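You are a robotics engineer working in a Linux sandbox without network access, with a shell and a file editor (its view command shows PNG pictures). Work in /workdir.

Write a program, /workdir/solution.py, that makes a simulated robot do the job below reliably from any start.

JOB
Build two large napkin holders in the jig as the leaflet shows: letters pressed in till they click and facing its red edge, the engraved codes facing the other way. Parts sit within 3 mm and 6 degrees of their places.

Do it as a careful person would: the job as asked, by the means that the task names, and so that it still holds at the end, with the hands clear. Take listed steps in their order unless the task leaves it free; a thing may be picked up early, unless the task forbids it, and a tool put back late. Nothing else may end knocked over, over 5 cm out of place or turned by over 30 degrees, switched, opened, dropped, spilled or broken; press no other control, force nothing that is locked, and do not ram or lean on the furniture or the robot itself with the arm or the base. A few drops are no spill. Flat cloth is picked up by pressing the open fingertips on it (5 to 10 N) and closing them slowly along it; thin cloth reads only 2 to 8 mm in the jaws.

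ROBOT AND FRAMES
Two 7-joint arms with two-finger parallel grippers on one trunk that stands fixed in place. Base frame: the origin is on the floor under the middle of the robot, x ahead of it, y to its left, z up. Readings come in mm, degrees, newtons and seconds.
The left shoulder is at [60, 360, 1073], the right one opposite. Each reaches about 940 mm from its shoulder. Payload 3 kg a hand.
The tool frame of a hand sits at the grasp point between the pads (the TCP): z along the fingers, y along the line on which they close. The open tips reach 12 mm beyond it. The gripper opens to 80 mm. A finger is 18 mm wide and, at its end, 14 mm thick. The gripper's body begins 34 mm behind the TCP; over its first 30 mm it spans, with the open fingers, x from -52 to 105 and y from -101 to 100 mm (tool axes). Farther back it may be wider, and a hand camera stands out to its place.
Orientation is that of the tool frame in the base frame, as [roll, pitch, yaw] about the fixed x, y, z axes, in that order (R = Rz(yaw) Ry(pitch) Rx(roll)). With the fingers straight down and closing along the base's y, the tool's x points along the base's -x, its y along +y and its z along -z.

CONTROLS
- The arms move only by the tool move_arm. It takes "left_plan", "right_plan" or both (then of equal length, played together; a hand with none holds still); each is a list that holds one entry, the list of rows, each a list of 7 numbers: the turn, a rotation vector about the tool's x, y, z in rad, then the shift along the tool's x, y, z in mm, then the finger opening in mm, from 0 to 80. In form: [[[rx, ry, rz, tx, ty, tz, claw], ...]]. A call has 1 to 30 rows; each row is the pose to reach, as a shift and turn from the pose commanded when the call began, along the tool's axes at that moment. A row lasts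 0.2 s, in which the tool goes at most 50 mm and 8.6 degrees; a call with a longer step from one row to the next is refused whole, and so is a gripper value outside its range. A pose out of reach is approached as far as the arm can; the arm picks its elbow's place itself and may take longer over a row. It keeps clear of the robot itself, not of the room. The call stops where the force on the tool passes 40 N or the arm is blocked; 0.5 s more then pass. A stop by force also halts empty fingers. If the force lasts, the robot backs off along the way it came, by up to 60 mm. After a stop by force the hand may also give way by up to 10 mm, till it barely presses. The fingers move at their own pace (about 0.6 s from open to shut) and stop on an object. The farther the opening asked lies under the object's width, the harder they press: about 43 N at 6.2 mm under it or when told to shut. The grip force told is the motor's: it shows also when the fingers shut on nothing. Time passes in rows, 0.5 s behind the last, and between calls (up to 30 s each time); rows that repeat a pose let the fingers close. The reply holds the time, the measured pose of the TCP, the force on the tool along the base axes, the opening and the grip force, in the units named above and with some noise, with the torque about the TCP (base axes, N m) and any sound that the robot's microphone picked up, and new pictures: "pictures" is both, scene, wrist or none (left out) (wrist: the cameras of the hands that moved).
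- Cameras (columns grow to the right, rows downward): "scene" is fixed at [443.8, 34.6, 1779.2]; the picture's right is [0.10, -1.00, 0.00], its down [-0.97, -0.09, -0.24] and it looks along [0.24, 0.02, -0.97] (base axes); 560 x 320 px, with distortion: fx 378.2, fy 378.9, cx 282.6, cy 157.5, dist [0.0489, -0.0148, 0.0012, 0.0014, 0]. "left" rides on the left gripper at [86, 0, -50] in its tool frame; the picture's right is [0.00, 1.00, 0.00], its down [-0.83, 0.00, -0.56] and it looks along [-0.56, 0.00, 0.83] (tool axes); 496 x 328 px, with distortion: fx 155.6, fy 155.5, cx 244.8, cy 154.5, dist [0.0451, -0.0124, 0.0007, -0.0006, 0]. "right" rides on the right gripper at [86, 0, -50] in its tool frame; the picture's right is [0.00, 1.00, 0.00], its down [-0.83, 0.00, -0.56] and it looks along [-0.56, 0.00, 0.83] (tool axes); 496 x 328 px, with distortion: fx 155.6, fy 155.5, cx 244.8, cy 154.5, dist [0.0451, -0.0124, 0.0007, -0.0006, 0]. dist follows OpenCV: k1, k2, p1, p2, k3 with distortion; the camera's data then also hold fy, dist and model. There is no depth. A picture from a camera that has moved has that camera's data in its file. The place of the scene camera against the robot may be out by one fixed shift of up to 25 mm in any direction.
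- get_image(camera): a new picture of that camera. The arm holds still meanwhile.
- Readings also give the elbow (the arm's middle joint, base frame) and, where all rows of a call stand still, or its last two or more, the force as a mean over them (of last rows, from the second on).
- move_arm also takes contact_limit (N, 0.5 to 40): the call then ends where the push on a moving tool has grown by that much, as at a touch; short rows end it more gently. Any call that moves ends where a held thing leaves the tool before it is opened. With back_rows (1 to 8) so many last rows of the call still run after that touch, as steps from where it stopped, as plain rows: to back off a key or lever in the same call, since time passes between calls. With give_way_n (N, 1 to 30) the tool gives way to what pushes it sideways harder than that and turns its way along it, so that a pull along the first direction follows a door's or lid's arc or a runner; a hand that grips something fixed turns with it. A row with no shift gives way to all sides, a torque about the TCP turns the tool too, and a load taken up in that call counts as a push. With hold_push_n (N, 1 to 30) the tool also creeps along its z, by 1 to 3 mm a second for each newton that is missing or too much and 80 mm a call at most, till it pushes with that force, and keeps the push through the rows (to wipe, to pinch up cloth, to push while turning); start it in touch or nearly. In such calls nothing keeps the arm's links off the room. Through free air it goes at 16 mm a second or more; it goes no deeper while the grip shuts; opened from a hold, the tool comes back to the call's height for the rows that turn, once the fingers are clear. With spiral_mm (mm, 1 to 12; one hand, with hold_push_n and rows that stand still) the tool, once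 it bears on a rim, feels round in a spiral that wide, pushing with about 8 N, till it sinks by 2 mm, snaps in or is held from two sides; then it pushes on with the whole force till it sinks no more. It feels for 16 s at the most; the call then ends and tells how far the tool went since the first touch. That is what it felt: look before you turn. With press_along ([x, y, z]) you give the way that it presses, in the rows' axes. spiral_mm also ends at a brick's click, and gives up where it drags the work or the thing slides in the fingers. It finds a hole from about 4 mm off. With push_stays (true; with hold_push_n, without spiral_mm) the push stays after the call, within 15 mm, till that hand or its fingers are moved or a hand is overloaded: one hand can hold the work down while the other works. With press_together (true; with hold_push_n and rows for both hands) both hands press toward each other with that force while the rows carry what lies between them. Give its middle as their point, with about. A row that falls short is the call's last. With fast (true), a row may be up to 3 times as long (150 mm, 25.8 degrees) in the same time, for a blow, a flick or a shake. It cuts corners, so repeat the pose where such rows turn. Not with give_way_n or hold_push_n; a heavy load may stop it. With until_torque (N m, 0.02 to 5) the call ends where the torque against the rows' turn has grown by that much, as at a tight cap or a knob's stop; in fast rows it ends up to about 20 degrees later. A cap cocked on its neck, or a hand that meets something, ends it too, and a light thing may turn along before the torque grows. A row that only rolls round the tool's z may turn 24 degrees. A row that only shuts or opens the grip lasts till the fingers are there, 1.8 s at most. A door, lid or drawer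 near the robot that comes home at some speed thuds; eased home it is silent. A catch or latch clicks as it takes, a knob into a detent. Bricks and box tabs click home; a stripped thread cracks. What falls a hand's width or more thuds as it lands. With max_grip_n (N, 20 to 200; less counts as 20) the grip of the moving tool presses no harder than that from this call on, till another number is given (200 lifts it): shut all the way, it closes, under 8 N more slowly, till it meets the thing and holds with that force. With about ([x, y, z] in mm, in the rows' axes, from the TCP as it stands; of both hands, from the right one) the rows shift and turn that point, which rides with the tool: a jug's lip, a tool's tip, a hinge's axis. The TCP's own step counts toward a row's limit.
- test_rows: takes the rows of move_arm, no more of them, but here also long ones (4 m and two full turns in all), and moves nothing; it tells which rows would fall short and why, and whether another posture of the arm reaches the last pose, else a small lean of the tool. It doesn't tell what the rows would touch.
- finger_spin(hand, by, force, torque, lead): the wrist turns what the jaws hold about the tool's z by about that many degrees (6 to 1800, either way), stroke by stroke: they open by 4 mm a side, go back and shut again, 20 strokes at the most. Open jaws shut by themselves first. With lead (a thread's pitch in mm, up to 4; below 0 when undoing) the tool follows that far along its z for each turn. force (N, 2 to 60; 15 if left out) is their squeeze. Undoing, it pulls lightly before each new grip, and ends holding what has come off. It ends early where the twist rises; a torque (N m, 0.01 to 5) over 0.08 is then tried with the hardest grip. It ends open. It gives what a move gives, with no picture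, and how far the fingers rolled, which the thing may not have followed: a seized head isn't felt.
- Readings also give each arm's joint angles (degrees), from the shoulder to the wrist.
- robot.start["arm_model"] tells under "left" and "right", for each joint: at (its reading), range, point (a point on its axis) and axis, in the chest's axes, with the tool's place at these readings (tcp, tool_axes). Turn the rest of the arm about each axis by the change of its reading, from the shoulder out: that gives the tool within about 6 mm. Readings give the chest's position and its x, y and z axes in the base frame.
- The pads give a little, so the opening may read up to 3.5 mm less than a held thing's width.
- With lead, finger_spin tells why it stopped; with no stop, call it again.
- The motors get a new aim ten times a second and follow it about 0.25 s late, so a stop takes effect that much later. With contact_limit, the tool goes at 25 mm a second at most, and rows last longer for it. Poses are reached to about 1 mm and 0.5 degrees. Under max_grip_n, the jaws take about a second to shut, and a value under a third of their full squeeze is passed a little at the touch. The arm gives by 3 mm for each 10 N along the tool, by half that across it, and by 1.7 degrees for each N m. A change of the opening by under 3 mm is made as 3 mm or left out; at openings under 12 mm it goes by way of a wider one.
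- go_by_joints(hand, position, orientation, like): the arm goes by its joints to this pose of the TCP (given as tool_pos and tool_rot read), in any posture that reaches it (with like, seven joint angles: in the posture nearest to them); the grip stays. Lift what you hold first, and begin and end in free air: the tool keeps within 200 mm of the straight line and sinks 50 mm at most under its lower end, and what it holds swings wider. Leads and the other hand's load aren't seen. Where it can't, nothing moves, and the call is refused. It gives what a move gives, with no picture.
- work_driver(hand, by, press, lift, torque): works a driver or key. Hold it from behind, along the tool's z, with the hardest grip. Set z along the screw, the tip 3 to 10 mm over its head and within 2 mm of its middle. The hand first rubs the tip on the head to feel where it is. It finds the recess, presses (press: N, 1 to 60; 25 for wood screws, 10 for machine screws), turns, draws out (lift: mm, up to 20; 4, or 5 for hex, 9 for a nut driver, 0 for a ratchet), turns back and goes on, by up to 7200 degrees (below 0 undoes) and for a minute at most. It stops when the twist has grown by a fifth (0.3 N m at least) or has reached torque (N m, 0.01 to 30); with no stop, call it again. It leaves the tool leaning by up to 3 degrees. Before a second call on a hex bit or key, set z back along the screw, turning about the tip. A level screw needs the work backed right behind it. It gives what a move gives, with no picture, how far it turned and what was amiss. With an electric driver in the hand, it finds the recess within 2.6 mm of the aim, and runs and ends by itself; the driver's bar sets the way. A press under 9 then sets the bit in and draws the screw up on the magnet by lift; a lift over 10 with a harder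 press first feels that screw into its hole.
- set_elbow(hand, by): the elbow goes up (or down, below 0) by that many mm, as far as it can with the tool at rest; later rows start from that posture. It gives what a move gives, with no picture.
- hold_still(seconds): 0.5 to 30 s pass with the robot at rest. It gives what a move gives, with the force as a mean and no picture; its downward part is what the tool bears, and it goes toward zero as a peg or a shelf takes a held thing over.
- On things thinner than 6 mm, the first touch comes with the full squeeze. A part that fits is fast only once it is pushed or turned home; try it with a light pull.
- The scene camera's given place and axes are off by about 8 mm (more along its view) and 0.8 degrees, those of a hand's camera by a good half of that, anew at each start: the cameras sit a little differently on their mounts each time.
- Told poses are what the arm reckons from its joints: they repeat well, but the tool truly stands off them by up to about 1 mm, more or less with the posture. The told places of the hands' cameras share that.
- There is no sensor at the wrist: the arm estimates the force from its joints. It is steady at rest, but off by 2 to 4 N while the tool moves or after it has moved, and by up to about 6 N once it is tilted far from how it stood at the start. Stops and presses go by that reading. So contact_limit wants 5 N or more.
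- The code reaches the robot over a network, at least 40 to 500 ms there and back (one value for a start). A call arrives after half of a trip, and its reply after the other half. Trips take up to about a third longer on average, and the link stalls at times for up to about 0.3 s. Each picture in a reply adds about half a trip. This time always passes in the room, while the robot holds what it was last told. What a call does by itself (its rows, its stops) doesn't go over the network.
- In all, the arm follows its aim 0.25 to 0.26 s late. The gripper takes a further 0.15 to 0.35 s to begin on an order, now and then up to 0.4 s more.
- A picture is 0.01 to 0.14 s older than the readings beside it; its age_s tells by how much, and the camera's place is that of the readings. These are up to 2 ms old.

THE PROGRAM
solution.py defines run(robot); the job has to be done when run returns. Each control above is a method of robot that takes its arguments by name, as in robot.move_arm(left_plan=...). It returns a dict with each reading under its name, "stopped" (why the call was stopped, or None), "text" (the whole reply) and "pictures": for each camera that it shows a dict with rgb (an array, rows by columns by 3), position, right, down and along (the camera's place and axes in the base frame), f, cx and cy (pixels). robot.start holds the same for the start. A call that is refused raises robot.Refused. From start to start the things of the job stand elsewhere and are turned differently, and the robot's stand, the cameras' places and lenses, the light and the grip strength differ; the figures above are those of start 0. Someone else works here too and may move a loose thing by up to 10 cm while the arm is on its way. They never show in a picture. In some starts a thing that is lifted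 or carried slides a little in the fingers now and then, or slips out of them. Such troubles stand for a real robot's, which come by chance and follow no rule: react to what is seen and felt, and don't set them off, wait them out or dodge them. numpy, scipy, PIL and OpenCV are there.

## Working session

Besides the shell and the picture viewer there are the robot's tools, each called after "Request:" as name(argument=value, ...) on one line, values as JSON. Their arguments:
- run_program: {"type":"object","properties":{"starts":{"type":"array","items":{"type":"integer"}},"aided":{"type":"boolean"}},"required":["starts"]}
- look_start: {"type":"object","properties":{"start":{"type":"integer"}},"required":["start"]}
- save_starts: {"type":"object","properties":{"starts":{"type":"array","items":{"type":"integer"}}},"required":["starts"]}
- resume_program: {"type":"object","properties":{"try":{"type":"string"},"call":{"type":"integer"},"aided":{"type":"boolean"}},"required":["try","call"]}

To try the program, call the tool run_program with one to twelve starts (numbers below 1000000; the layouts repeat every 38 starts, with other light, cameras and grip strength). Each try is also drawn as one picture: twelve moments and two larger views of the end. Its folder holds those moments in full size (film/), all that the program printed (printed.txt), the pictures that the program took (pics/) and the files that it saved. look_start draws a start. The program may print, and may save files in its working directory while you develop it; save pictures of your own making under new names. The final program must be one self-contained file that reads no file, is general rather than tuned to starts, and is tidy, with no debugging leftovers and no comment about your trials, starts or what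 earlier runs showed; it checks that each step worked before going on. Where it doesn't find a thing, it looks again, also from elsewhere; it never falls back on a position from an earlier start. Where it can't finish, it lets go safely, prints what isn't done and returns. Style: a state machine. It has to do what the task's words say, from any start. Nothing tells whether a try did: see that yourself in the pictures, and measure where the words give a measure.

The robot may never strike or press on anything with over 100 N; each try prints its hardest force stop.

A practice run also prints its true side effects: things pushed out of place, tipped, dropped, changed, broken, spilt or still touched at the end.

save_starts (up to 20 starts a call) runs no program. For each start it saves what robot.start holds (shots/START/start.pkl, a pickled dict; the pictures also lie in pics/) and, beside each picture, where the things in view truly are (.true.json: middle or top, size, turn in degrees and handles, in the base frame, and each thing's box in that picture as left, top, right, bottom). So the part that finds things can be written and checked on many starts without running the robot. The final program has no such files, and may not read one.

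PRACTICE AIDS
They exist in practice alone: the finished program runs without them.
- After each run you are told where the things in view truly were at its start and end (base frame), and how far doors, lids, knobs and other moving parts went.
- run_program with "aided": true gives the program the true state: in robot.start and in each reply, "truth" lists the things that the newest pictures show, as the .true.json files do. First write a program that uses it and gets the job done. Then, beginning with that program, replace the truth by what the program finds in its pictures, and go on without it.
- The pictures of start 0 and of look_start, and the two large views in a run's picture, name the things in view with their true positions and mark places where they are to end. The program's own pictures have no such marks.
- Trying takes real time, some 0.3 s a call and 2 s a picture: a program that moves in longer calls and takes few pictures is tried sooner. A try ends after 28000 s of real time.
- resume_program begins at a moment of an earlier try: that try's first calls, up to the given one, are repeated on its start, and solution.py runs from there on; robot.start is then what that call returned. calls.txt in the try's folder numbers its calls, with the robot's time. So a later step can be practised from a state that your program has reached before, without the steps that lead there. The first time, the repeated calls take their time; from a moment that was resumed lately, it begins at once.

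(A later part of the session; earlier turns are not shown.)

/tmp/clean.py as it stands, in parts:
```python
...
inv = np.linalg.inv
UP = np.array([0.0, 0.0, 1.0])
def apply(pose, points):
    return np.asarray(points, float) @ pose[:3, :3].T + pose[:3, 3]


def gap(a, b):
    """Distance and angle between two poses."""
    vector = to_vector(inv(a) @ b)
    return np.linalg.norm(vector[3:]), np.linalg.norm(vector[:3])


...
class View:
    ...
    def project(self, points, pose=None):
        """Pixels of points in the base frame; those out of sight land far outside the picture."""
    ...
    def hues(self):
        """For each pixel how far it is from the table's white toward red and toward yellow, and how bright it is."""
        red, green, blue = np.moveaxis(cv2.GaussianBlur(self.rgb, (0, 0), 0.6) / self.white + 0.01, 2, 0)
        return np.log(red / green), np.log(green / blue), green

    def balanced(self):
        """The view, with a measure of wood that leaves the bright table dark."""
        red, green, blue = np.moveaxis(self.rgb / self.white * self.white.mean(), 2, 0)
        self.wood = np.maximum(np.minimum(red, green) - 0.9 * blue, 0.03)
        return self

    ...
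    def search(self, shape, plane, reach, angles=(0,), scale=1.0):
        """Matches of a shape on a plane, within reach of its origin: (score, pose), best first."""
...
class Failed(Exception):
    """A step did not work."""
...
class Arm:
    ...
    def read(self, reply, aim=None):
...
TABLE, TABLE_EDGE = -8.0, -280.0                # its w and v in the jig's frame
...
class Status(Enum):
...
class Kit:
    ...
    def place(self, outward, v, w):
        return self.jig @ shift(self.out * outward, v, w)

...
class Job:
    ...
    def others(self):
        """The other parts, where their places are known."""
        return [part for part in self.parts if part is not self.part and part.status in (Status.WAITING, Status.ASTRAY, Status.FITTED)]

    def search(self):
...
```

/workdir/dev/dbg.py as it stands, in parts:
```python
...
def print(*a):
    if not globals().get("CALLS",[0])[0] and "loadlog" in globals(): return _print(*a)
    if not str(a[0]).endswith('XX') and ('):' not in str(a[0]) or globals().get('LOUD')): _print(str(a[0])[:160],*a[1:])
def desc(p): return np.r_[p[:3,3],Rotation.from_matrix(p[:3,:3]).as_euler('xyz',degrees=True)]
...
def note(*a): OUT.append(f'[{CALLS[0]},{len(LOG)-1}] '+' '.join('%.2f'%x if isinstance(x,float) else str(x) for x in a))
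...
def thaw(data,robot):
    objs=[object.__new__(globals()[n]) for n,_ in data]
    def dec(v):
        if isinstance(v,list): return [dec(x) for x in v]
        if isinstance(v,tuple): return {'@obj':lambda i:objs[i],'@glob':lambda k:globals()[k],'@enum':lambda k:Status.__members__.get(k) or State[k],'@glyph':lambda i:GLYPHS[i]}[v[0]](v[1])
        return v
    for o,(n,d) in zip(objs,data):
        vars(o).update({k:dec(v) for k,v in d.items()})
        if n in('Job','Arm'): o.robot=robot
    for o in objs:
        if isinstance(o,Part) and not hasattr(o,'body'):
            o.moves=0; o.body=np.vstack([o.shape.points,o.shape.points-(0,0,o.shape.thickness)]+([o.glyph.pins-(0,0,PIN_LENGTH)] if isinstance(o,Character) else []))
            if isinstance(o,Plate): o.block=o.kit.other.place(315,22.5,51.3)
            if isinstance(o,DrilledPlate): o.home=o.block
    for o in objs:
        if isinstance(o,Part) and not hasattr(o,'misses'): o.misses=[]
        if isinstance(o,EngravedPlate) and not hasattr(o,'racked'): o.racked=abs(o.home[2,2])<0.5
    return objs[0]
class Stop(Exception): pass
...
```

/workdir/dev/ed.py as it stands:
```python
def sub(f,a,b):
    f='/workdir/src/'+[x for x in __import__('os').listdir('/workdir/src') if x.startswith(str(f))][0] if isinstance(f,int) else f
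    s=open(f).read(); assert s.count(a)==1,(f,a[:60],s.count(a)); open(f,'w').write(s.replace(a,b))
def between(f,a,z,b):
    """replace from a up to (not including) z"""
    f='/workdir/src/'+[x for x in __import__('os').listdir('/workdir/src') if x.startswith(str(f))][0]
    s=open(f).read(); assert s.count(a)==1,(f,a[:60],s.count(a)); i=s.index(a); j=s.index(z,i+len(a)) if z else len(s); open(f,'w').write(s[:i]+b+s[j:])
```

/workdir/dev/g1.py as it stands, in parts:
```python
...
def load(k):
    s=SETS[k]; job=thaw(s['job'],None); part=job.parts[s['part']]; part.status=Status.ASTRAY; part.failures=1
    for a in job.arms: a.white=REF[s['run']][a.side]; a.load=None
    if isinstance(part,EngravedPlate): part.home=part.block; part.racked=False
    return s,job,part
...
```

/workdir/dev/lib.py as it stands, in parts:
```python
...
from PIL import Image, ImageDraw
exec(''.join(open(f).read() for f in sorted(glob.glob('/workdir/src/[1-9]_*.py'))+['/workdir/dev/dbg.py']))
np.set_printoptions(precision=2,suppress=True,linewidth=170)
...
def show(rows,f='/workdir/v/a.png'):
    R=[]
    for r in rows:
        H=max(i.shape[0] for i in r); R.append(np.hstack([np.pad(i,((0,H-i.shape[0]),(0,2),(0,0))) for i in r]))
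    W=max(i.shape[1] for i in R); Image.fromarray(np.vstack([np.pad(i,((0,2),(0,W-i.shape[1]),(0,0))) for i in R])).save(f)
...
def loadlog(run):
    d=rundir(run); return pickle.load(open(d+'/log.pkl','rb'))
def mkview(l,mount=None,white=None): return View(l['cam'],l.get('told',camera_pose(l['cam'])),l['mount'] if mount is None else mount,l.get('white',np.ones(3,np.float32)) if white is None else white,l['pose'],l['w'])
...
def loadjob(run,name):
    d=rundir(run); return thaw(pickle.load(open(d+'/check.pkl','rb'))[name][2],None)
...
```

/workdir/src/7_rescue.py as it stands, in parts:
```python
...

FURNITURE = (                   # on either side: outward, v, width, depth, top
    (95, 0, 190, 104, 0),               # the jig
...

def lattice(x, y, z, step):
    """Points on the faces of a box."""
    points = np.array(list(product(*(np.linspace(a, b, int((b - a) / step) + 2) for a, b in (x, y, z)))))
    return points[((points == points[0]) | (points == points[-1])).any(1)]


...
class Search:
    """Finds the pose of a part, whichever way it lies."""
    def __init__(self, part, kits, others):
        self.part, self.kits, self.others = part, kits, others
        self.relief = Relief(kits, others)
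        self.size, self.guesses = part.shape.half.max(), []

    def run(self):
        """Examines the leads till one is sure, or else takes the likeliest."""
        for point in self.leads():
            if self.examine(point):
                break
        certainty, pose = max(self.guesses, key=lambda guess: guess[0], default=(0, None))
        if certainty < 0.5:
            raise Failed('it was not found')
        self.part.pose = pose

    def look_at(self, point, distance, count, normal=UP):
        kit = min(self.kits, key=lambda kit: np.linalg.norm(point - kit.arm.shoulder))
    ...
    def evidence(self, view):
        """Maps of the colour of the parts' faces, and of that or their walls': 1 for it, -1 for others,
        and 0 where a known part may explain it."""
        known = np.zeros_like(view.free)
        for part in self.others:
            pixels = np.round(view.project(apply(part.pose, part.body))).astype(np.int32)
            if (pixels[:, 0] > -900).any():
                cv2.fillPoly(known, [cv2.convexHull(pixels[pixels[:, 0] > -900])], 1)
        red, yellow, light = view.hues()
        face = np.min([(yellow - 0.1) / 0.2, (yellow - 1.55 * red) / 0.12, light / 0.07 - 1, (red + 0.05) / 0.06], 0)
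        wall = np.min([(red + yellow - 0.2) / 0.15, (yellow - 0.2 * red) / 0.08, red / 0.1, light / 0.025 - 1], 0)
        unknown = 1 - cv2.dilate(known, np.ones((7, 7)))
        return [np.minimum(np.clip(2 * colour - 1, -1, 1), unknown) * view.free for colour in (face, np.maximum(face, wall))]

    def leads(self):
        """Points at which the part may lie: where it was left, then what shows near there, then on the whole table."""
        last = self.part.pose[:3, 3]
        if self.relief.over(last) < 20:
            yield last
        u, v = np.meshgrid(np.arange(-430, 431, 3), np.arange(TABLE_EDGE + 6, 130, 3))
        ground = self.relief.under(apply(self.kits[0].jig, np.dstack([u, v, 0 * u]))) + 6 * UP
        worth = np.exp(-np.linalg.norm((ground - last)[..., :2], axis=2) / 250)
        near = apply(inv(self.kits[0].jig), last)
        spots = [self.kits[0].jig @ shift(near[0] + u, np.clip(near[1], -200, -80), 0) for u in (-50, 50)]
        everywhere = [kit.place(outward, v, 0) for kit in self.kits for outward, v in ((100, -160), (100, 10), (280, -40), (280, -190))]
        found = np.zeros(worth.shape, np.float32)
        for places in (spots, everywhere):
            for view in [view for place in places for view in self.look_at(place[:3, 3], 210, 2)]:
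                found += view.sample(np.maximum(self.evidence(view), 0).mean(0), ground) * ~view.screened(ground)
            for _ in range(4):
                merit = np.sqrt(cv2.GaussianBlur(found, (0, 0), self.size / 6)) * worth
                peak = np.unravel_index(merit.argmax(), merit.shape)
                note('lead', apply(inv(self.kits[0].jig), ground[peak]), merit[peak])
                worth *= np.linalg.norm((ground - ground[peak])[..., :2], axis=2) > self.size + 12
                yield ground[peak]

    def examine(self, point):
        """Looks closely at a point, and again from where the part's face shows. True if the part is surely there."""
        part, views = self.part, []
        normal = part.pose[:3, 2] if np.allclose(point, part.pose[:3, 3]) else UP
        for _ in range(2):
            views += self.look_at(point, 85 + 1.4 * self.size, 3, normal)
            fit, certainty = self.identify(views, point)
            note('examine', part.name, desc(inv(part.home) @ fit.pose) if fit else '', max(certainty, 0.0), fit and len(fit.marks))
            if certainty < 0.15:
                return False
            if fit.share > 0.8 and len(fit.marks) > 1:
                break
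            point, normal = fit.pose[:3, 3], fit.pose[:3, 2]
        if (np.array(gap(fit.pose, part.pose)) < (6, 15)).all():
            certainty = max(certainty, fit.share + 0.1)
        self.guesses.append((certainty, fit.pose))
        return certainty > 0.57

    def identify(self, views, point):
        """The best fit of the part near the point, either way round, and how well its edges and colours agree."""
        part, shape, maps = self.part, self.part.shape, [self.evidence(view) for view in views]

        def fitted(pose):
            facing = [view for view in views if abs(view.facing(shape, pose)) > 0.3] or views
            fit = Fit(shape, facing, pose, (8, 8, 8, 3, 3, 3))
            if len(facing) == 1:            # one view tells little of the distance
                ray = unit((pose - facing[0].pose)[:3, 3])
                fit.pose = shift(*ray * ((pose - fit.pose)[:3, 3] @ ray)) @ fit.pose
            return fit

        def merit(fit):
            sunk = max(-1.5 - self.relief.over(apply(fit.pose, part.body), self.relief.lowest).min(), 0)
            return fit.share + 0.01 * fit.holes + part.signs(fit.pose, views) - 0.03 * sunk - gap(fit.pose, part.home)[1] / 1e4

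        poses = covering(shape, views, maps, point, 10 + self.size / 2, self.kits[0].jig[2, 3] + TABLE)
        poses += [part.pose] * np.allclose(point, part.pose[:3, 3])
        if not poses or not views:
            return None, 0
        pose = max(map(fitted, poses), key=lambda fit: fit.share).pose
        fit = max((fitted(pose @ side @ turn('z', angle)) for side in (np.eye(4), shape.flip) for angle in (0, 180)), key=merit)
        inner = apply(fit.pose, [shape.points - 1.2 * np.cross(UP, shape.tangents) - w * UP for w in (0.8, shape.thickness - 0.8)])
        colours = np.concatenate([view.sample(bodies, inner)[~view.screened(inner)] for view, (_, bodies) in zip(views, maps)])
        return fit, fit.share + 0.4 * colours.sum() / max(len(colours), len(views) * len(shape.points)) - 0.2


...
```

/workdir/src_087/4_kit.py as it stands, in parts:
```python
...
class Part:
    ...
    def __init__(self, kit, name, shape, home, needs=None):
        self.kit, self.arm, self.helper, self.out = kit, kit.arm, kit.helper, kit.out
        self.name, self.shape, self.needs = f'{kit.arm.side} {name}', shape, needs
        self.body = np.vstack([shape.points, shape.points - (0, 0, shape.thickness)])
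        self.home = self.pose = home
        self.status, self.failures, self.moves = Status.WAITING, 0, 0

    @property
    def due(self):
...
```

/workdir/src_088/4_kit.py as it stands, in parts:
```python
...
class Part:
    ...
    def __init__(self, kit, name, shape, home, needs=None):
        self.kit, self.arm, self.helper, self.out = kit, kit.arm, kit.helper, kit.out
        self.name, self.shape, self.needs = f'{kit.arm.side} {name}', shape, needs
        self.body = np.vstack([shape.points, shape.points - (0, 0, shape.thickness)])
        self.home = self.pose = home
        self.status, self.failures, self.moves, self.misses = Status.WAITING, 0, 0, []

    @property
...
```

```bash
cd /workdir; grep -n "right_last_8\|right last 8" runs/088_start88/notes.txt | head -3; awk '/FIND:right_last_8/{f=1} f&&n++<48' runs/088_start88/notes.txt | cut -c1-200 | grep -v joints; cat > dev/t1.py <<'E'
import sys,pickle,numpy as np
from PIL import Image
d=sys.argv[1]; L=pickle.load(open(f'/workdir/runs/{d}/log.pkl','rb'))
key=sys.argv[2]; idx=[int(x) for x in sys.argv[3:]]
ims=[]
for i in idx:
    e=L[i]; ims.append(e['cam']['rgb'])
    print(i,e['side'],[(t['name'][-12:],t['centre'],t.get('yaw'),t.get('tilt')) for t in (e['truth'] or []) if key in t['name']])
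W=2; rows=[np.hstack((ims+[ims[0]*0]*W)[k:k+W]) for k in range(0,len(ims),W)]
Image.fromarray(np.vstack(rows)).resize((int(496*W*1.5),int(328*len(rows)*1.5)),Image.LANCZOS).save('/workdir/v/a.png')
E
```

```text
381:[1220,153] == FIND:right_last_8 2468
382:[1225,155] find right last 8 [-0.32  0.26 -0.56  0.28 -0.    0.04] 0.85 0
383:[1225,155] == TAKE:right_last_8 2475
[1220,153] == FIND:right_last_8 2468
[1225,155] find right last 8 [-0.32  0.26 -0.56  0.28 -0.    0.04] 0.85 0
[1225,155] == TAKE:right_last_8 2475
[1227,155] touch 0.23 [-4.   0.1  7.1]
[1233,155] grip [ 0.1  -0.09 -0.12 -0.05  0.04 -0.11]
[1234,155] seize right last 8 17.70 19.25
[1235,155] == INSTALL:right_last_8 2498
[1237,155] FAILED INSTALL right last 8 it slipped out of the right hand
[1237,155] == RECOVER:right_last_8 2503
[1246,155] == SEARCH:right_last_8 2524
[1266,159] lead [ 251.   -124.     24.46] 0.60
[1282,162] examine right last 8 [203.75  76.42  -4.96 -63.39 -59.38 -43.47] 0.00 3
[1282,162] lead [ 266.   -190.     11.96] 0.54
[1300,165] examine right last 8 [ 231.14    8.26   -7.23 -108.87   13.17   -4.62] 0.26 3
[1318,168] examine right last 8 [220.7    2.09  -7.1   -7.4   37.08   4.01] 0.19 4
[1318,168] lead [ 278.   -124.     24.46] 0.51
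[1336,171] examine right last 8 [224.08  72.2   -6.24  11.41 -56.32  79.13] 0.00 3
[1336,171] lead [ 305.   -124.     24.46] 0.47
[1352,174] examine right last 8 [233.04  74.88  -8.78 -27.75  30.57  59.73] 0.00 3
[1433,190] lead [245. -79.  -2.] 0.80
[1448,193] examine right last 8 [190.17 122.03 -11.59 -62.34 -86.29 -13.31] 0.69 1
[1463,196] examine right last 8 [ 190.09  122.06  -11.05 -105.31  -84.98   29.46] 0.49 4
[1463,196] lead [ 293.   -190.     11.96] 0.71
[1481,199] examine right last 8 [223.86 -13.31 -10.09  61.15 -73.02  37.52] 0.11 1
[1481,199] lead [ 347.   -196.     11.96] 0.71
[1499,202] examine right last 8 [297.47 -10.53  -6.94  12.6  -46.75  52.55] 0.21 3
[1515,205] examine right last 8 [305.9   -5.89 -11.56 112.84 -58.5  133.77] 0.39 1
[1515,205] lead [  59. -274.   -2.] 0.66
[1536,208] examine right last 8  0 None
[1536,208] FAILED SEARCH right last 8 it was not found
[1536,208] == RECOVER:right_last_8+ 2973
[1541,208] == SEARCH:right_last_8+ 2984
[1561,212] lead [ 248. -124.   -2.] 0.57
[1577,215] examine right last 8 [218.09  70.67 -10.58  -7.33  68.35 -95.23] 0.00 1
[1577,215] lead [ 266.   -190.     11.96] 0.54
[1594,218] examine right last 8 [231.21  -8.58  -6.33  77.71   1.87   0.1 ] 0.19 3
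[1612,221] examine right last 8 [221.23  -3.06  -5.35  30.68  69.51  18.49] 0.11 5
[1612,221] lead [ 293.   -190.     11.96] 0.46
[1630,224] examine right last 8 [ 238.58   -0.15   -9.88  -37.58   85.86 -128.03] 0.28 3
```

```bash
cd /workdir; python3 dev/t1.py 088_start88 eight 191 192 193 194 195 196 | cut -c1-300
```

```text
191 right [(' digit eight', [780.0, 224.0, 785.0], -91.0, 90), (' digit eight', [779.0, 179.0, 785.0], -91.0, 90), (' digit eight', [725.0, -140.0, 750.0], -74.0, 90), (' digit eight', [780.0, 33.0, 785.0], -90.0, 90)]
192 right [(' digit eight', [780.0, 224.0, 785.0], -91.0, 90), (' digit eight', [779.0, 179.0, 785.0], -91.0, 90), (' digit eight', [725.0, -140.0, 750.0], -74.0, 90), (' digit eight', [780.0, 33.0, 785.0], -90.0, 90)]
193 right [(' digit eight', [780.0, 224.0, 785.0], -91.0, 90), (' digit eight', [779.0, 179.0, 785.0], -91.0, 90), (' digit eight', [725.0, -140.0, 750.0], -74.0, 90), (' digit eight', [780.0, 33.0, 785.0], -90.0, 90)]
194 right [(' digit eight', [780.0, 224.0, 785.0], -91.0, 90), (' digit eight', [779.0, 179.0, 785.0], -91.0, 90), (' digit eight', [725.0, -140.0, 750.0], -74.0, 90), (' digit eight', [780.0, 33.0, 785.0], -90.0, 90)]
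195 right [(' digit eight', [780.0, 224.0, 785.0], -91.0, 90), (' digit eight', [779.0, 179.0, 785.0], -91.0, 90), (' digit eight', [725.0, -140.0, 750.0], -74.0, 90), (' digit eight', [780.0, 33.0, 785.0], -90.0, 90)]
196 right [(' digit eight', [780.0, 224.0, 785.0], -91.0, 90), (' digit eight', [779.0, 179.0, 785.0], -91.0, 90), (' digit eight', [725.0, -140.0, 750.0], -74.0, 90), (' digit eight', [780.0, 33.0, 785.0], -90.0, 90)]
```

View /workdir/v/a.png

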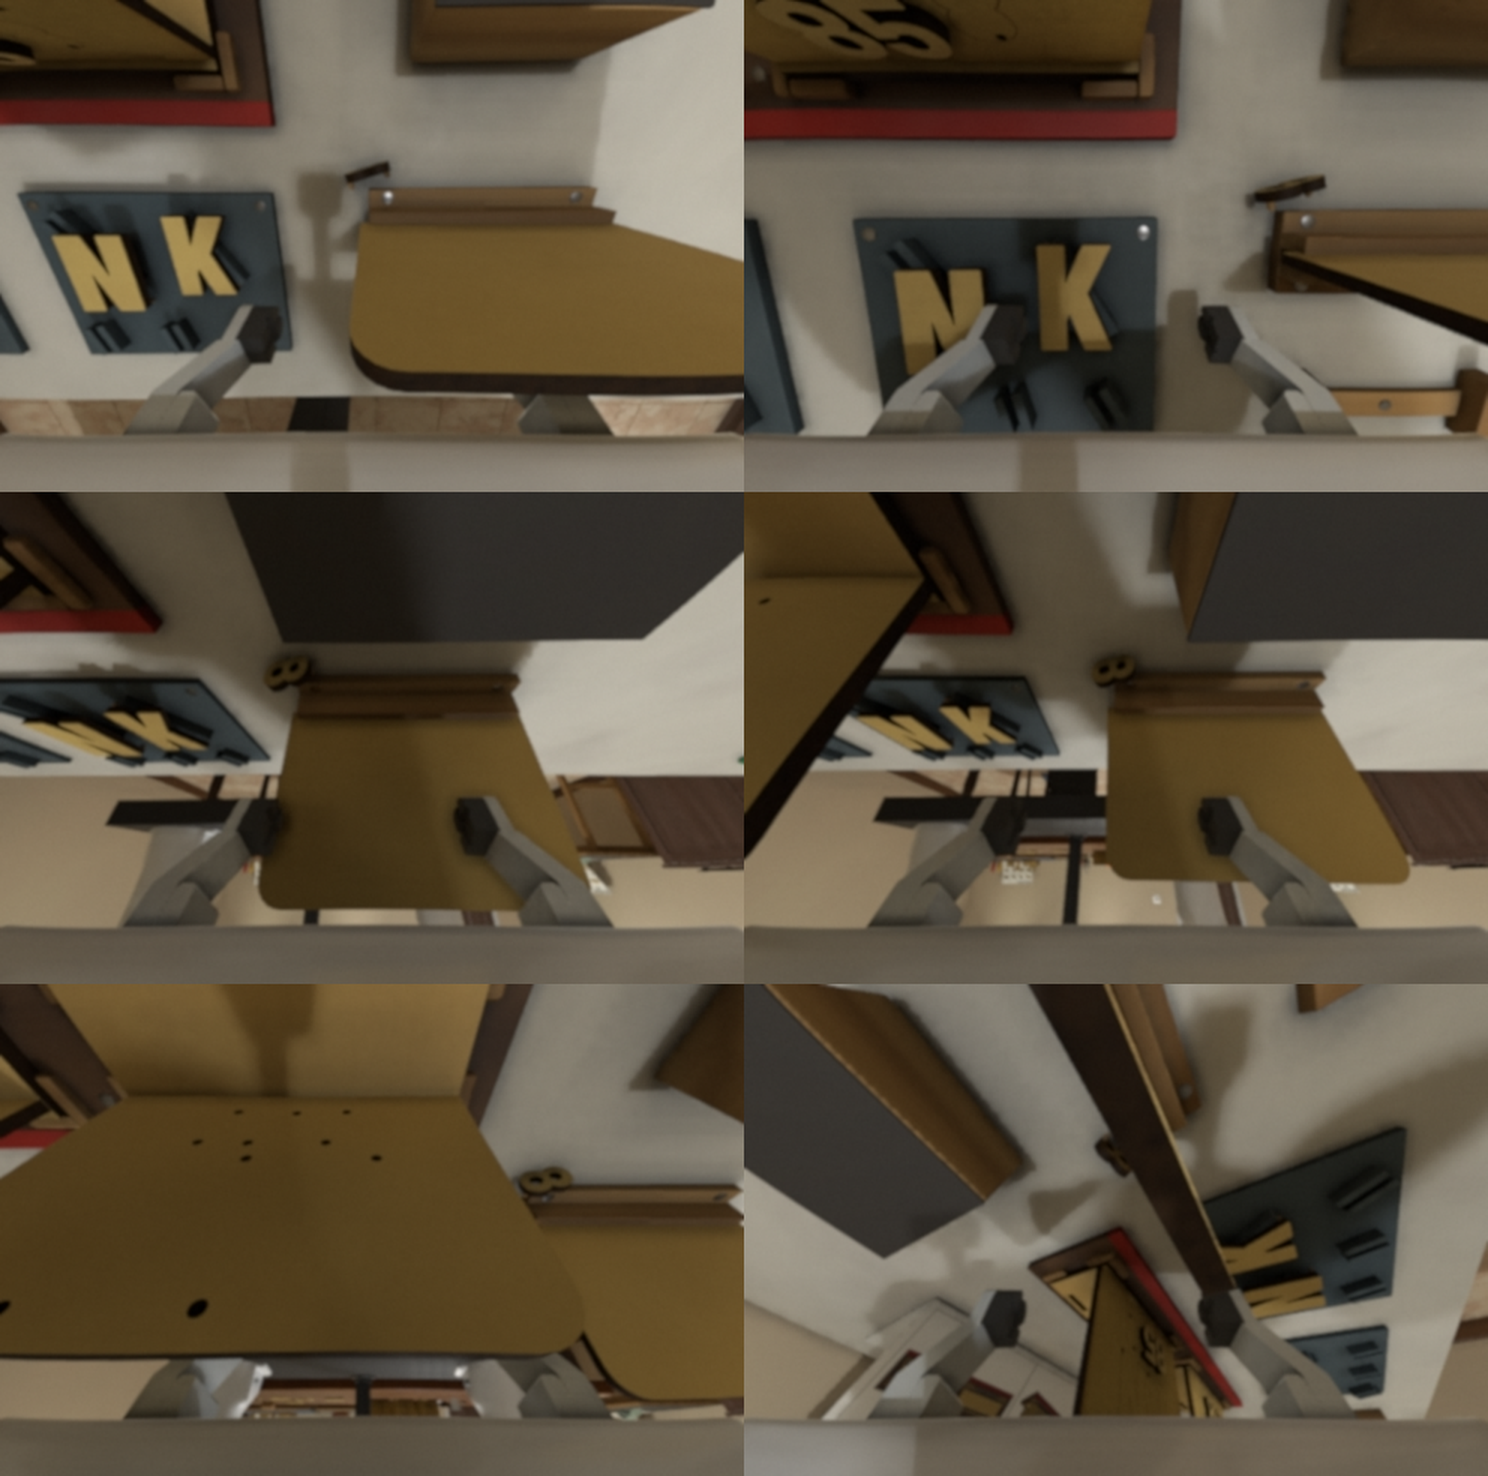

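```bash
cd /workdir; cat dev/b5.py; sed -n 1,120p src/2_vision.py
```

```text
exec(open('/workdir/dev/b2.py').read().split("if __name__")[0])
F=[c for c in pickle.load(open('/workdir/dev/false.pkl','rb')) if c['views']]
def cover(S,V,pose):
    shape=S.part.shape; inner=shape.points-np.cross(UP,shape.tangents)*1.2; pts=apply(pose,np.vstack([inner-(0,0,.8),inner-(0,0,shape.thickness-.8)]))
    out=[]
    for v in V:
        e=v.sample(S.evidence(v)[1],pts[None])[0]; ok=~v.screened(pts); out.append(e[ok].sum()/max(ok.sum(),len(ok)/2))
    return np.mean(out),min(out)
def two(c):
    global RANDOM; RANDOM=np.random.default_rng(0)
    job,S,V=setup(c); fit,cert=S.identify(V,c["point"])
    return (cert,*cover(S,V,fit.pose),len(fit.marks),*apply(inv(job.kits[0].jig),fit.pose[:3,3])) if fit else (0,-1,-1,0,0,0,0)
if __name__=='__main__':
    T=[c for k,c in enumerate(C) if 30<c['truth']['tilt']<172 and k not in(28,55)]
    with Pool(2) as p: A=np.array(p.map(two,T,1)); B=np.array(p.map(two,F,1))
    print(A[np.argsort(A[:,0])][:8]); print(A[np.argsort(A[:,1])][:6]); print('false',len(B),(B[:,0]>0).sum()); o=np.argsort(-B[:,0])[:14]
    for i in o: print(i,F[i]['run'],F[i]['chk'][7:],B[i])
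    print(B[np.argsort(-B[:,1])][:8])


# ---------------------------------------------------------------- vision

BARS = [cv2.line(np.zeros((17, 17), np.uint8), (8 - a, 8 - b), (8 + a, 8 + b), 1) for a, b in (
    (8, 0), (8, 3), (6, 6), (3, 8), (0, 8), (-3, 8), (-6, 6), (-8, 3))]


def camera_pose(picture):
    pose = shift(*picture['position'])
    pose[:3, :3] = Rotation.from_matrix(np.array([picture['right'], picture['down'], picture['along']], float).T).as_matrix()
    return pose


class View:
    """A picture from a hand, with its camera's told pose, which `mount` corrects in the camera's own axes.
    `white` is the colour that the table has for this camera, and `relief`, if given, is what may hide a part."""
    relief = None

    def __init__(self, picture, told, mount, white, tool, opening):
        self.told, self.mount, self.white, self.tool = told, mount, white, tool
        self.focal = np.array([picture['f'], picture.get('fy', picture['f'])])
        self.centre = np.array([picture['cx'], picture['cy']])
        self.dist = picture.get('dist', np.zeros(5))
        self.rgb = np.asarray(picture['rgb'], np.float32) / 255
        red, green, blue = np.moveaxis(self.rgb, 2, 0)
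        self.light = (red + green) / 2
        self.wood = np.minimum(red, green) - 0.8 * blue
        self.tint = 0.3 * (np.minimum(red, green) - blue) / (green + 0.06)
        self.red = red - np.maximum(green, blue)
        self.free = np.zeros(red.shape, np.uint8)
        self.free[2:-2, 2:-2] = 1
        self._mask_hand(opening)

    def _mask_hand(self, opening):
        def block(*sections):
            points = [(a * x, side * (opening / 2 + y), z) for x, ys, z in sections for y in ys for a in (-1, 1)]
            cv2.fillPoly(self.free, [cv2.convexHull(np.round(self.project(apply(self.tool, points))).astype(np.int32))], 0)

        for side in (-1, 1):
            block((9.5, (0, 14.5), 12), (9.5, (0, 14.5), -9))
            block((9.5, (7, 14.5), -9), (12, (12, 31), -36))
        self.free[int(self.project(apply(self.tool, (34, 0, -34)))[1]):] = 0

    @property
    def pose(self):
        return self.told @ self.mount

    def project(self, points, pose=None):
        """Pixels of points in the base frame; those out of sight land far outside the picture."""
        pose = self.pose if pose is None else pose
        q = (points - pose[:3, 3]) @ pose[:3, :3]
        depth = np.maximum(q[..., 2], 1.0)
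        x, y = q[..., 0] / depth, q[..., 1] / depth
        k1, k2, p1, p2 = self.dist[:4]
        r = np.minimum(x * x + y * y, 4.0)
        radial = 1 + k1 * r + k2 * r * r
        pixels = np.stack([x * radial + 2 * p1 * x * y + p2 * (r + 2 * x * x),
                           y * radial + p1 * (r + 2 * y * y) + 2 * p2 * x * y], -1) * self.focal + self.centre
        return np.where(((q[..., 2] > 1) & (r < 4))[..., None], pixels, -1e3)

    def sees(self, pixels):
        return map_coordinates(self.free, [pixels[..., 1], pixels[..., 0]], order=0) > 0

    def screened(self, points):
        """Which of the points lie behind something in the relief."""
        if not self.relief:
            return np.zeros(points.shape[:-1], bool)
        rays = points + np.multiply.outer(np.arange(4, 120, 3), unit(self.pose[:3, 3] - points))
        return self.relief.over(rays).min(0) < -1.5

    def sample(self, image, points):
        """An image's values at rows of points in the base frame."""
        return cv2.remap(image, self.project(points).astype(np.float32), None, cv2.INTER_LINEAR)

    def hues(self):
        """For each pixel how far it is from the table's white toward red and toward yellow, and how bright it is."""
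        red, green, blue = np.moveaxis(cv2.GaussianBlur(self.rgb, (0, 0), 0.6) / self.white + 0.01, 2, 0)
        return np.log(red / green), np.log(green / blue), green

    def balanced(self):
        """The view, with a measure of wood that leaves the bright table dark."""
        red, green, blue = np.moveaxis(self.rgb / self.white * self.white.mean(), 2, 0)
        self.wood = np.maximum(np.minimum(red, green) - 0.9 * blue, 0.03)
        return self

    def flatten(self, channel, plane, half, scale):
        """A channel as it lies on a plane, v upward, and where it is seen."""
        n = np.round(np.array(half) * scale).astype(int)
        u, v = np.meshgrid(np.arange(-n[0], n[0] + 1) / scale, np.arange(n[1], -n[1] - 1, -1) / scale)
        points = apply(plane, np.dstack([u, v, 0 * u]))
        return self.sample(channel, points), self.sample(self.free, points) > 0

    def search(self, shape, plane, reach, angles=(0,), scale=1.0):
        """Matches of a shape on a plane, within reach of its origin: (score, pose), best first."""
        image, seen = self.flatten(getattr(self, shape.channel), plane, [reach + np.hypot(*shape.half) + shape.margin + 2] * 2, scale)
        seen = seen.astype(np.float32)
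        image = image * seen
        middle = np.array(image.shape) // 2
        n = int(reach * scale)
        window = np.s_[middle[0] - n:middle[0] + n + 1, middle[1] - n:middle[1] + n + 1]
        scores = []
        for angle in angles:
            face, mask = shape.template(scale, angle)
            face = cv2.GaussianBlur(face, (0, 0), 0.7) * mask
            count, t, tt, i, ii, it = (cv2.filter2D(a, -1, b)[window].astype(float) for a, b in (
                (seen, mask), (seen, face), (seen, face * face), (image, mask), (image * image, mask), (image, face)))
            count = np.maximum(count, 1)
            spread = np.maximum(tt - t * t / count, 0.02 * count) * (np.maximum(ii - i * i / count, 0) + 0.01 ** 2 * count)
            scores.append((it - t * i / count) / np.sqrt(spread) * np.minimum(1, count / mask.sum() / 0.8))
        best, which = np.max(scores, 0), np.argmax(scores, 0)
        matches = []
        for _ in range(4):
            row, column = np.unravel_index(best.argmax(), best.shape)
            matches.append((best[row, column], plane @ shift((column - n) / scale, (n - row) / scale) @ turn('z', angles[which[row, column]])))
            cv2.circle(best, (int(column), int(row)), int(shape.half.min() * scale), -1.0, -1)
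        return matches

    def facing(self, shape, pose):
        """How squarely the camera sees the shape's face, or below zero its back."""
```

```bash
cd /workdir; cat > /tmp/e3.py <<'E'
exec(open('/workdir/dev/ed.py').read())
between(7,"FURNITURE = (","\n\ndef lattice","""TIMBER = (                      # on either side: outward, v, width, depth, top
    (95, 0, 190, 104, 0),               # the jig
    (315, -200.5, 116, 40, 5.5),        # the foot's stand
    (315, -110.5, 130, 45, 18),         # the rack
    (315, 22.5, 95, 85, 46))            # the block
FURNITURE = TIMBER + (
    (105, -152, 155, 130, -2),          # the tray
    (650, 0, 380, 600, 100))            # other people's things
""")
sub(2,"    def sample(self, image, points):","""    def silhouette(self, bodies):
        \"\"\"The pixels in which these bodies, each given by points, may show.\"\"\"
        mask = np.zeros_like(self.free)
        for points in bodies:
            pixels = np.round(self.project(points)).astype(np.int32)
            if (pixels[:, 0] > -900).any():
                cv2.fillPoly(mask, [cv2.convexHull(pixels[pixels[:, 0] > -900])], 1)
        return cv2.dilate(mask, np.ones((7, 7)))

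    def sample(self, image, points):""")
between(7,"        and 0 where a known part may explain it.","    def leads(self):","""        and 0 where a known part or the timber may explain it.\"\"\"
        red, yellow, light = view.hues()
        face = np.min([(yellow - 0.1) / 0.2, (yellow - 1.55 * red) / 0.12, light / 0.07 - 1, (red + 0.05) / 0.06], 0)
        wall = np.min([(red + yellow - 0.2) / 0.15, (yellow - 0.2 * red) / 0.08, red / 0.1, light / 0.025 - 1], 0)
        wall = np.minimum(wall, 1 - view.silhouette(self.timber) / 2)
        unknown = 1 - view.silhouette(apply(part.pose, part.body) for part in self.others)
        return [np.minimum(np.clip(2 * colour - 1, -1, 1), unknown) * view.free for colour in (face, np.maximum(face, wall))]

""")
sub(7,"""        self.size, self.guesses = part.shape.half.max(), []
""","""        self.size, self.guesses = part.shape.half.max(), []
        self.timber = [apply(kit.place(outward, v, 0), lattice((-width / 2, width / 2), (-depth / 2, depth / 2), (TABLE, top), 15))
                       for kit in kits for outward, v, width, depth, top in TIMBER]
""")
sub(7,"""            if self.examine(point):
                break
        certainty, pose = max(self.guesses, key=lambda guess: guess[0], default=(0, None))
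        if certainty < 0.5:
            raise Failed('it was not found')
        self.part.pose = pose
""","""            if self.examine(point):
                break
            self.part.sought.append(point)
        certainty, pose = max(self.guesses, key=lambda guess: guess[0], default=(0, None))
        if certainty < max(0.5 - 0.005 * len(self.part.sought), 0.35):
            raise Failed('it was not found')
        self.part.pose, self.part.sought = pose, []
""")
sub(7,'''        """Examines the leads till one is sure, or else takes the likeliest."""''','''        """Examines the leads till one is sure, or else takes the likeliest. The longer the part is sought, the less has to do."""''')
sub(7,"""        near = apply(inv(self.kits[0].jig), last)
""","""        for point in self.part.sought:
            worth[np.linalg.norm((ground - point)[..., :2], axis=2) < self.size] /= 2
        near = apply(inv(self.kits[0].jig), last)
""")
between(7,"        part, views = self.part, []\n        normal","    def identify(self","""        part, views, best = self.part, [], 0
        normal = part.pose[:3, 2] if np.allclose(point, part.pose[:3, 3]) else UP
        for _ in range(2):
            views += self.look_at(point, 85 + 1.4 * self.size, 3, normal)
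            fit, certainty = self.identify(views, point)
            note('examine', part.name, desc(inv(part.home) @ fit.pose) if fit else '', max(certainty, 0.0), fit and len(fit.marks))
            if certainty < 0.15:
                return False
            best = (certainty + max(certainty, best * (np.linalg.norm(fit.pose[:3, 3] - point) < 4))) / 2
            if fit.share > 0.8 and len(fit.marks) > 1:
                break
            point, normal = fit.pose[:3, 3], fit.pose[:3, 2]
        if (np.array(gap(fit.pose, part.pose)) < (6, 15)).all():
            best = max(best, fit.share + 0.1)
        self.guesses.append((best, fit.pose))
        return best > 0.57

""")
sub(4,"        self.status, self.failures, self.moves, self.misses = Status.WAITING, 0, 0, []\n","        self.status, self.failures, self.moves = Status.WAITING, 0, 0\n        self.sought, self.misses = [], []           # points looked at and grasps tried in vain\n")
sub('/workdir/dev/dbg.py',"o.misses=[]\n","o.misses=[]\n        if isinstance(o,Part) and not hasattr(o,'sought'): o.sought=[]\n")
E
python3 /tmp/e3.py; cat > dev/l1.py <<'E'
exec(open('/workdir/dev/lib.py').read())
import warnings; warnings.filterwarnings('ignore')
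run,chk=sys.argv[1:3]; job=loadjob(run,chk); L=loadlog(run); S=Search(job.part,job.kits,job.others())
sets=[[int(x) for x in a.split('-')] for a in sys.argv[3:]]
def mk(i):
    v=mkview(L[i]).balanced(); v.relief=S.relief; return v
Q=[[mk(i) for i in range(a,b+1)] for a,b in sets]
calls=[0]
def look_at(*a):
    calls[0]+=1
    return Q[0] if calls[0]==1 else Q[1] if calls[0]==3 and len(Q)>1 else []
S.look_at=look_at
for p in S.leads(): pass
print('\n'.join(OUT))
for V in Q[2:]:
    p=np.array([t['centre'] for t in L[sets[2][0]]['truth'] if 'eight' in t['name'] and t['centre'][2]<760][0],float)
    fit,c=S.identify(V,p); print(desc(fit.pose),fit.share,c)
E
python3 dev/l1.py 088_start88 SEARCH:right_last_8 156-159 175-190 191-193 191-196; OMP_NUM_THREADS=1 timeout 500 python3 dev/b5.py
```

```text
[0,-1] lead [ 257.   -124.     24.46] 0.52
[0,-1] lead [ 284.   -124.     24.46] 0.46
[0,-1] lead [ 311.   -124.     24.46] 0.42
[0,-1] lead [242. -79.  -2.] 0.38
[0,-1] lead [  59. -274.   -2.] 0.66
[0,-1] lead [  92. -274.   -2.] 0.64
[0,-1] lead [  20. -274.   -2.] 0.64
[0,-1] lead [ 170. -274.   -2.] 0.54
[ 730.23 -138.54  749.4   -62.02  -86.33 -103.5 ] 0.6756756756756757 0.691053673146323
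[ 730.04 -138.37  749.75 -105.31  -84.98  -60.45] 0.42226487523992323 0.47733278726645406
[[   0.6     0.8     0.65    1.     45.97  -88.06    0.47]
 [   0.64    0.06   -0.67    1.   -118.64 -123.82    9.29]
 [   0.64    0.89    0.84    2.     89.06 -192.89    7.75]
 [   0.72    0.73    0.61    2.    115.06 -136.72   12.63]
 [   0.76    0.82    0.68    1.   -134.5   -74.48    1.59]
 [   0.79    0.93    0.82    3.   -106.27 -231.75    1.55]
 [   0.79    0.76    0.7     3.   -100.3  -119.24    8.14]
 [   0.87    0.69    0.61    2.    -64.75  -62.95    4.87]]
[[   0.64    0.06   -0.67    1.   -118.64 -123.82    9.29]
 [   0.93    0.45    0.32    3.   -120.56 -133.49    7.57]
 [   0.87    0.69    0.61    2.    -64.75  -62.95    4.87]
 [   0.72    0.73    0.61    2.    115.06 -136.72   12.63]
 [   0.79    0.76    0.7     3.   -100.3  -119.24    8.14]
 [   0.87    0.79    0.7     2.   -225.25 -204.93    2.32]]
false 111 32
68 085_start3 right_first_8++ [   0.78    0.84    0.73    3.   -122.74  -74.87   -8.07]
43 079_start1 left_last_8+ [  0.53   0.49  -0.42   2.   -26.18  58.71  30.52]
64 079_start20 right_N++++++ [  0.45   1.     1.     2.   121.08  76.04  13.35]
62 079_start20 right_N++++++ [ 0.44  0.89  0.77  3.   35.78 61.88 -0.59]
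61 079_start20 right_N++++++ [  0.43   0.95   0.92   3.   140.22  67.01  -3.22]
97 087_start46 right_first_8++++ [  0.43   0.01  -0.01   1.    23.62 -23.7   17.39]
63 079_start20 right_N++++++ [  0.4    0.89   0.76   3.   147.32  60.44  -0.42]
98 087_start46 right_first_8++++ [   0.39    0.05    0.01    3.    276.51 -109.11    3.86]
69 087_start46 right_first_8 [  0.35   0.1    0.03   1.    19.44 -26.39   5.35]
48 079_start1 left_last_8++ [  0.33   1.     1.     2.   -92.4   44.61   7.5 ]
45 079_start1 left_last_8++ [  0.32   1.     1.     3.   -75.42  41.21  15.45]
50 079_start1 left_last_8+++ [  0.31   0.99   0.97   3.   -73.56  39.42  16.49]
32 079_start1 left_last_8 [   0.31    0.95    0.86    2.   -162.27   41.16   21.74]
83 087_start46 right_first_8++ [  0.3    0.07   0.05   1.    14.83 -20.69   2.47]
[[  0.33   1.     1.     2.   -92.4   44.61   7.5 ]
 [  0.45   1.     1.     2.   121.08  76.04  13.35]
 [  0.32   1.     1.     3.   -75.42  41.21  15.45]
 [  0.23   1.     0.99   3.   -47.7   40.56  15.17]
 [  0.29   1.     0.99   3.   -59.41  49.96   3.02]
 [  0.27   0.99   0.99   3.   -52.65  48.74   1.08]
 [  0.27   0.99   0.96   3.   -61.79  45.29   6.65]
 [  0.31   0.99   0.97   3.   -73.56  39.42  16.49]]
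```

```bash
cd /workdir; cat >> dev/l1.py <<'E'
rows=[]
for v in (Q[0]+Q[1][8:])[:0]+[mk(i) for i in (157,159,186)]:
    f,b=S.evidence(v); rows.append([(v.rgb*255).astype(np.uint8),(np.dstack([np.maximum(f,0),np.maximum(b,0),0.5*(b==0)])*255).astype(np.uint8)])
show(rows)
E
python3 dev/l1.py 088_start88 SEARCH:right_last_8 156-159 175-190 >/dev/null
```

```text
(no output)
```

View /workdir/v/a.png

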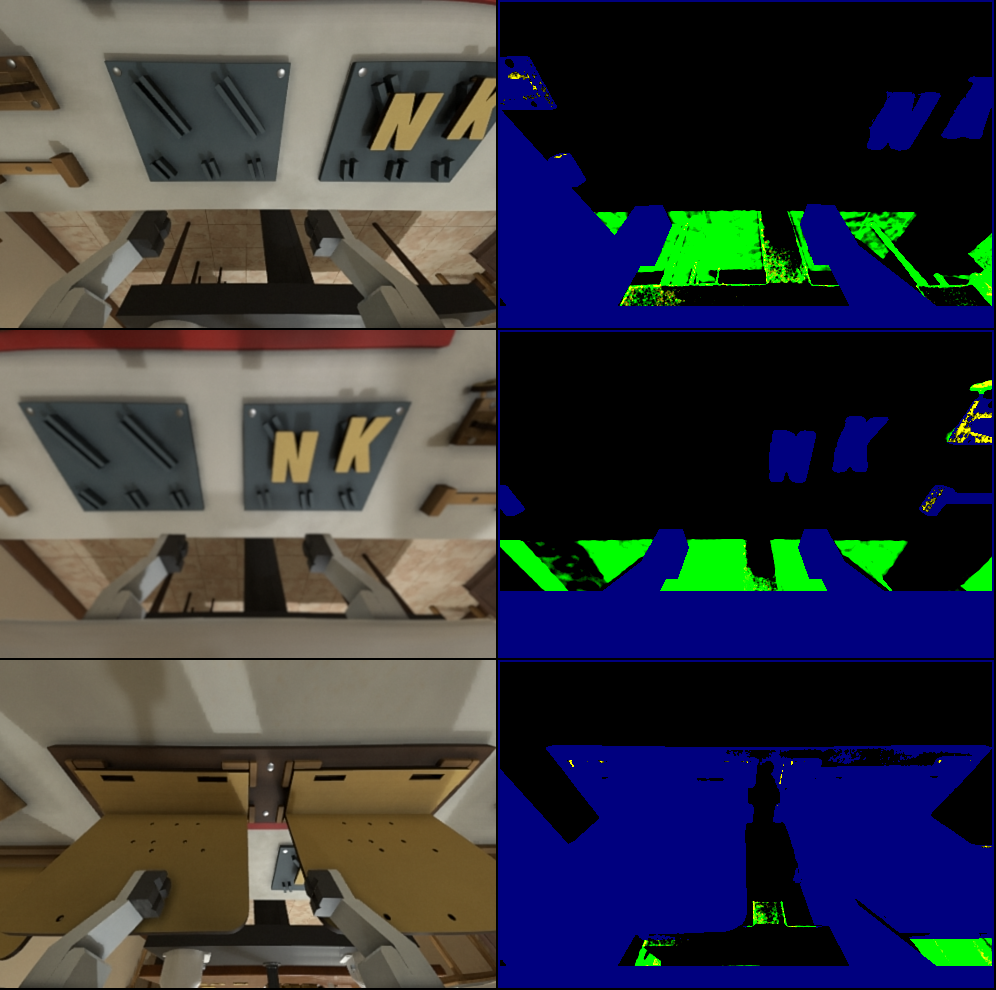

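```bash
cd /workdir; cat > /tmp/e4.py <<'E'
exec(open('/workdir/dev/ed.py').read())
sub(7,"""        wall = np.minimum(wall, 1 - view.silhouette(self.timber) / 2)
""","""        timber = view.silhouette(self.timber) / np.float32(2)
        face, wall = face - timber, np.minimum(wall, 1 - timber)
""")
sub(7,"np.arange(TABLE_EDGE + 6, 130, 3)","np.arange(TABLE_EDGE + 15, 130, 3)")
E
python3 /tmp/e4.py; python3 dev/l1.py 088_start88 SEARCH:right_last_8 156-159 175-190; OMP_NUM_THREADS=1 timeout 500 python3 dev/b2.py p2;  OMP_NUM_THREADS=1 timeout 300 python3 dev/b2p.py p2 | tail -9 | cut -c1-150
```

```text
[0,-1] lead [242. -79.  -2.] 0.38
[0,-1] lead [ 260.   -124.     24.46] 0.37
[0,-1] lead [ 293.   -124.     24.46] 0.35
[0,-1] lead [ 320.   -124.     24.46] 0.28
[0,-1] lead [ 344.   -196.     11.96] 0.37
[0,-1] lead [ 95.   -25.   119.26] 0.30
[0,-1] lead [ 347.   -127.     24.46] 0.23
[0,-1] lead [ 233. -121.   -2.] 0.21
28 079_start1 left_last_8 16 BAD e36.0 dt16 s0.07 n2
55 079_start20 right_N++++++ 63 none
103 085_start36 right_N+ 0 BAD e3.7 dt0 s1.08 n3
123 of 126 time 2.3 share 1.04
6 081_start19 left_drilled_plate 142 ok  e1.0 dt-103 s0.55 n3
9 081_start22 right_foot+ 0 ok  e1.8 dt0 s0.63 n3
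18 081_start9 right_engraved_plate 90 none
29 085_start26 left_engraved_plate 90 BAD e74.1 dt-38 s0.16 n1
33 085_start3 right_engraved_plate 90 ok  e4.7 dt0 s0.53 n1
40 085_start36 left_engraved_plate 90 BAD e72.4 dt75 s1.10 n3
41 085_start4 right_drilled_plate 50 BAD e90.7 dt-44 s0.10 n3
43 085_start4 left_drilled_plate 73 BAD e71.6 dt-32 s0.46 n1
50 of 56 time 2.7 share 0.93
```

```bash
cd /workdir; awk '/FIND:right_engraved/{f=1} f&&n++<60' runs/088_start81/notes.txt | cut -c1-170 | grep -v joints | awk 'NR<24 || NR>38'
```

```text
[1034,131] == FIND:right_engraved_plate 1872
[1040,132] foot [0.   0.03 0.46 0.28 0.35 0.38] [-0.27  0.13  0.56  0.28 -0.15  1.11] 1.00
[1045,134] find right engraved plate [ 0.44  0.    1.14 -0.15 -0.18  0.34] 0.68 0
[1045,134] == TAKE:right_engraved_plate 1888
[1052,134] seize right engraved plate 5.10 5.50
[1058,134] == INSTALL:right_engraved_plate 1920
[1064,135] rear [  4.74 -20.14  -2.4    1.39   0.28   0.14] 0.74
[1069,135] insert 0.00 0.00 [-0.03  8.09 -0.91  0.08  0.01  0.04] [-1.2 -2.   6.3]
[1072,135] insert -1.60 0.00 [-1.43  7.89 -1.22  0.08  0.01  0.04] [-0.1 -1.7  5.8]
[1075,135] insert 1.60 0.00 [ 1.66  7.97 -1.36  0.16  0.05 -0.06] [ 0.1 -1.5  7.1]
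[1079,135] insert 0.00 -1.30 [-0.47  8.07  0.99  0.08  0.01 -0.06] [-1.2 -1.5  7.1]
[1082,135] insert 0.00 1.30 [-0.44  7.87 -2.15  0.16 -0.05 -0.06] [ 0.  -1.   6.1]
[1085,135] insert -1.60 -1.30 [-1.26  7.67  0.48  0.08  0.01 -0.06] [-1.2 -1.2  7. ]
[1088,135] insert -1.60 1.30 [-1.45  7.97 -1.86  0.16 -0.05 -0.06] [-0.8 -1.   6.7]
[1091,135] insert 1.60 -1.30 [ 1.33  7.77  1.11  0.08  0.01 -0.06] [-0.7 -1.3  7.6]
[1094,135] insert 1.60 1.30 [ 1.66  7.77 -2.09  0.08  0.01 -0.06] [-0.1 -1.2  6.2]
[1094,135] FAILED INSTALL right engraved plate its tabs did not find their slots
[1094,135] == RECOVER:right_engraved_plate 2012
[1096,135] == INSTALL:right_engraved_plate+ 2015
[1099,136] rear [-0.6   0.6  -2.05  1.07  0.56 -0.2 ] 0.68
[1103,136] insert 0.00 0.00 [-0.45  7.77 -0.51  0.08  0.01 -0.06] [-0.6 -1.7  7.7]
[1107,136] insert -1.60 0.00 [-1.45  7.87 -0.62  0.08  0.01 -0.06] [-2.  -1.5  6.2]
[1111,136] insert 1.60 0.00 [ 1.55  7.86 -1.27  0.25 -0.1  -0.06] [-0.2 -1.9  5.7]
[1164,136] insert -1.60 2.60 [-1.83  7.56 -3.43  0.25 -0.   -0.06] [ 0.4 -0.9  5.5]
[1169,136] insert 1.60 -2.60 [ 1.33 -1.    2.77 -0.   -0.03  0.04] [-0.9  0.   3.8]
[1181,137] stands right engraved plate 0.00 0.48 0.03 0.88
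[1181,137] == INSPECT 2230
[1187,138] stands left drilled plate 2.99 3.27 -0.30 0.88
[1187,138] stands left engraved plate 0.64 -0.79 -0.22 0.92
[1193,139] stands right drilled plate -1.07 -0.64 0.20 0.80
[1193,139] stands right engraved plate 0.09 -0.06 -0.04 0.88
[1193,139] == FINISH 2251
```

```bash
cd /workdir; cat > dev/t3.py <<'E'
import glob,re,numpy as np
np.set_printoptions(precision=1,suppress=True,linewidth=150)
R=[]
for d in sorted(glob.glob('/workdir/runs/08[5-8]*')):
    try: L=open(d+'/notes.txt').read().split('\n')
    except: continue
    for i,l in enumerate(L):
        m=re.search(r'\] rear \[(.*)\] (\S+)',l)
        if m:
            v=np.array(m[1].split(),float); ins=[]
            for k in L[i+1:]:
                if '] insert' in k: ins.append([float(x) for x in k.split()[2:4]])
                else: break
            tab=v[2]-56*np.sin(np.radians(v[3]))
            R.append((d[-11:],v,float(m[2]),tab,len(ins),ins[-1:] ))
T=np.array([r[3] for r in R if r[2]>.5]); print(len(T),T.mean(),T.std())
for r in R:
    if r[4]>2 or abs(r[1][:2]).max()>2.5 or abs(r[3]-T.mean())>2.5: print(r[0],r[1],r[2],'tab %.1f'%r[3],r[4],r[5])
E
python3 dev/t3.py
```

```text
63 -1.3513715414544982 0.8561193606924719
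085_start17 [-0.9  2.2 -1.4 -0.9  0.8  0.8] 0.69 tab -0.5 21 [[1.6, 2.6]]
085_start17 [-1.2  3.  -1.1 -0.8  0.7  0.3] 0.7 tab -0.3 1 [[0.0, 0.0]]
085_start26 [ 6.6 -2.8 -0.6  0.8  0.8 -8. ] 0.71 tab -1.4 1 [[0.0, 0.0]]
086_start36 [-3.2 -0.3 -0.3 -0.3  0.4  0.5] 0.73 tab -0.0 2 [[-1.6, 0.0]]
087_start42 [-0.7  2.7 -0.5  0.1  0.2  0.4] 0.62 tab -0.5 1 [[0.0, 0.0]]
087_start46 [-4.7  0.7 -1.6 -0.  -0.   2.7] 0.72 tab -1.6 1 [[0.0, 0.0]]
087_start50 [-0.6 -0.3  1.5  0.1 -0.1 -0.4] 0.57 tab 1.5 1 [[0.0, 0.0]]
088_start81 [  4.7 -20.1  -2.4   1.4   0.3   0.1] 0.74 tab -3.8 9 [[1.6, 1.3]]
088_start81 [-0.6  0.6 -2.   1.1  0.6 -0.2] 0.68 tab -3.1 20 [[1.6, -2.6]]
```

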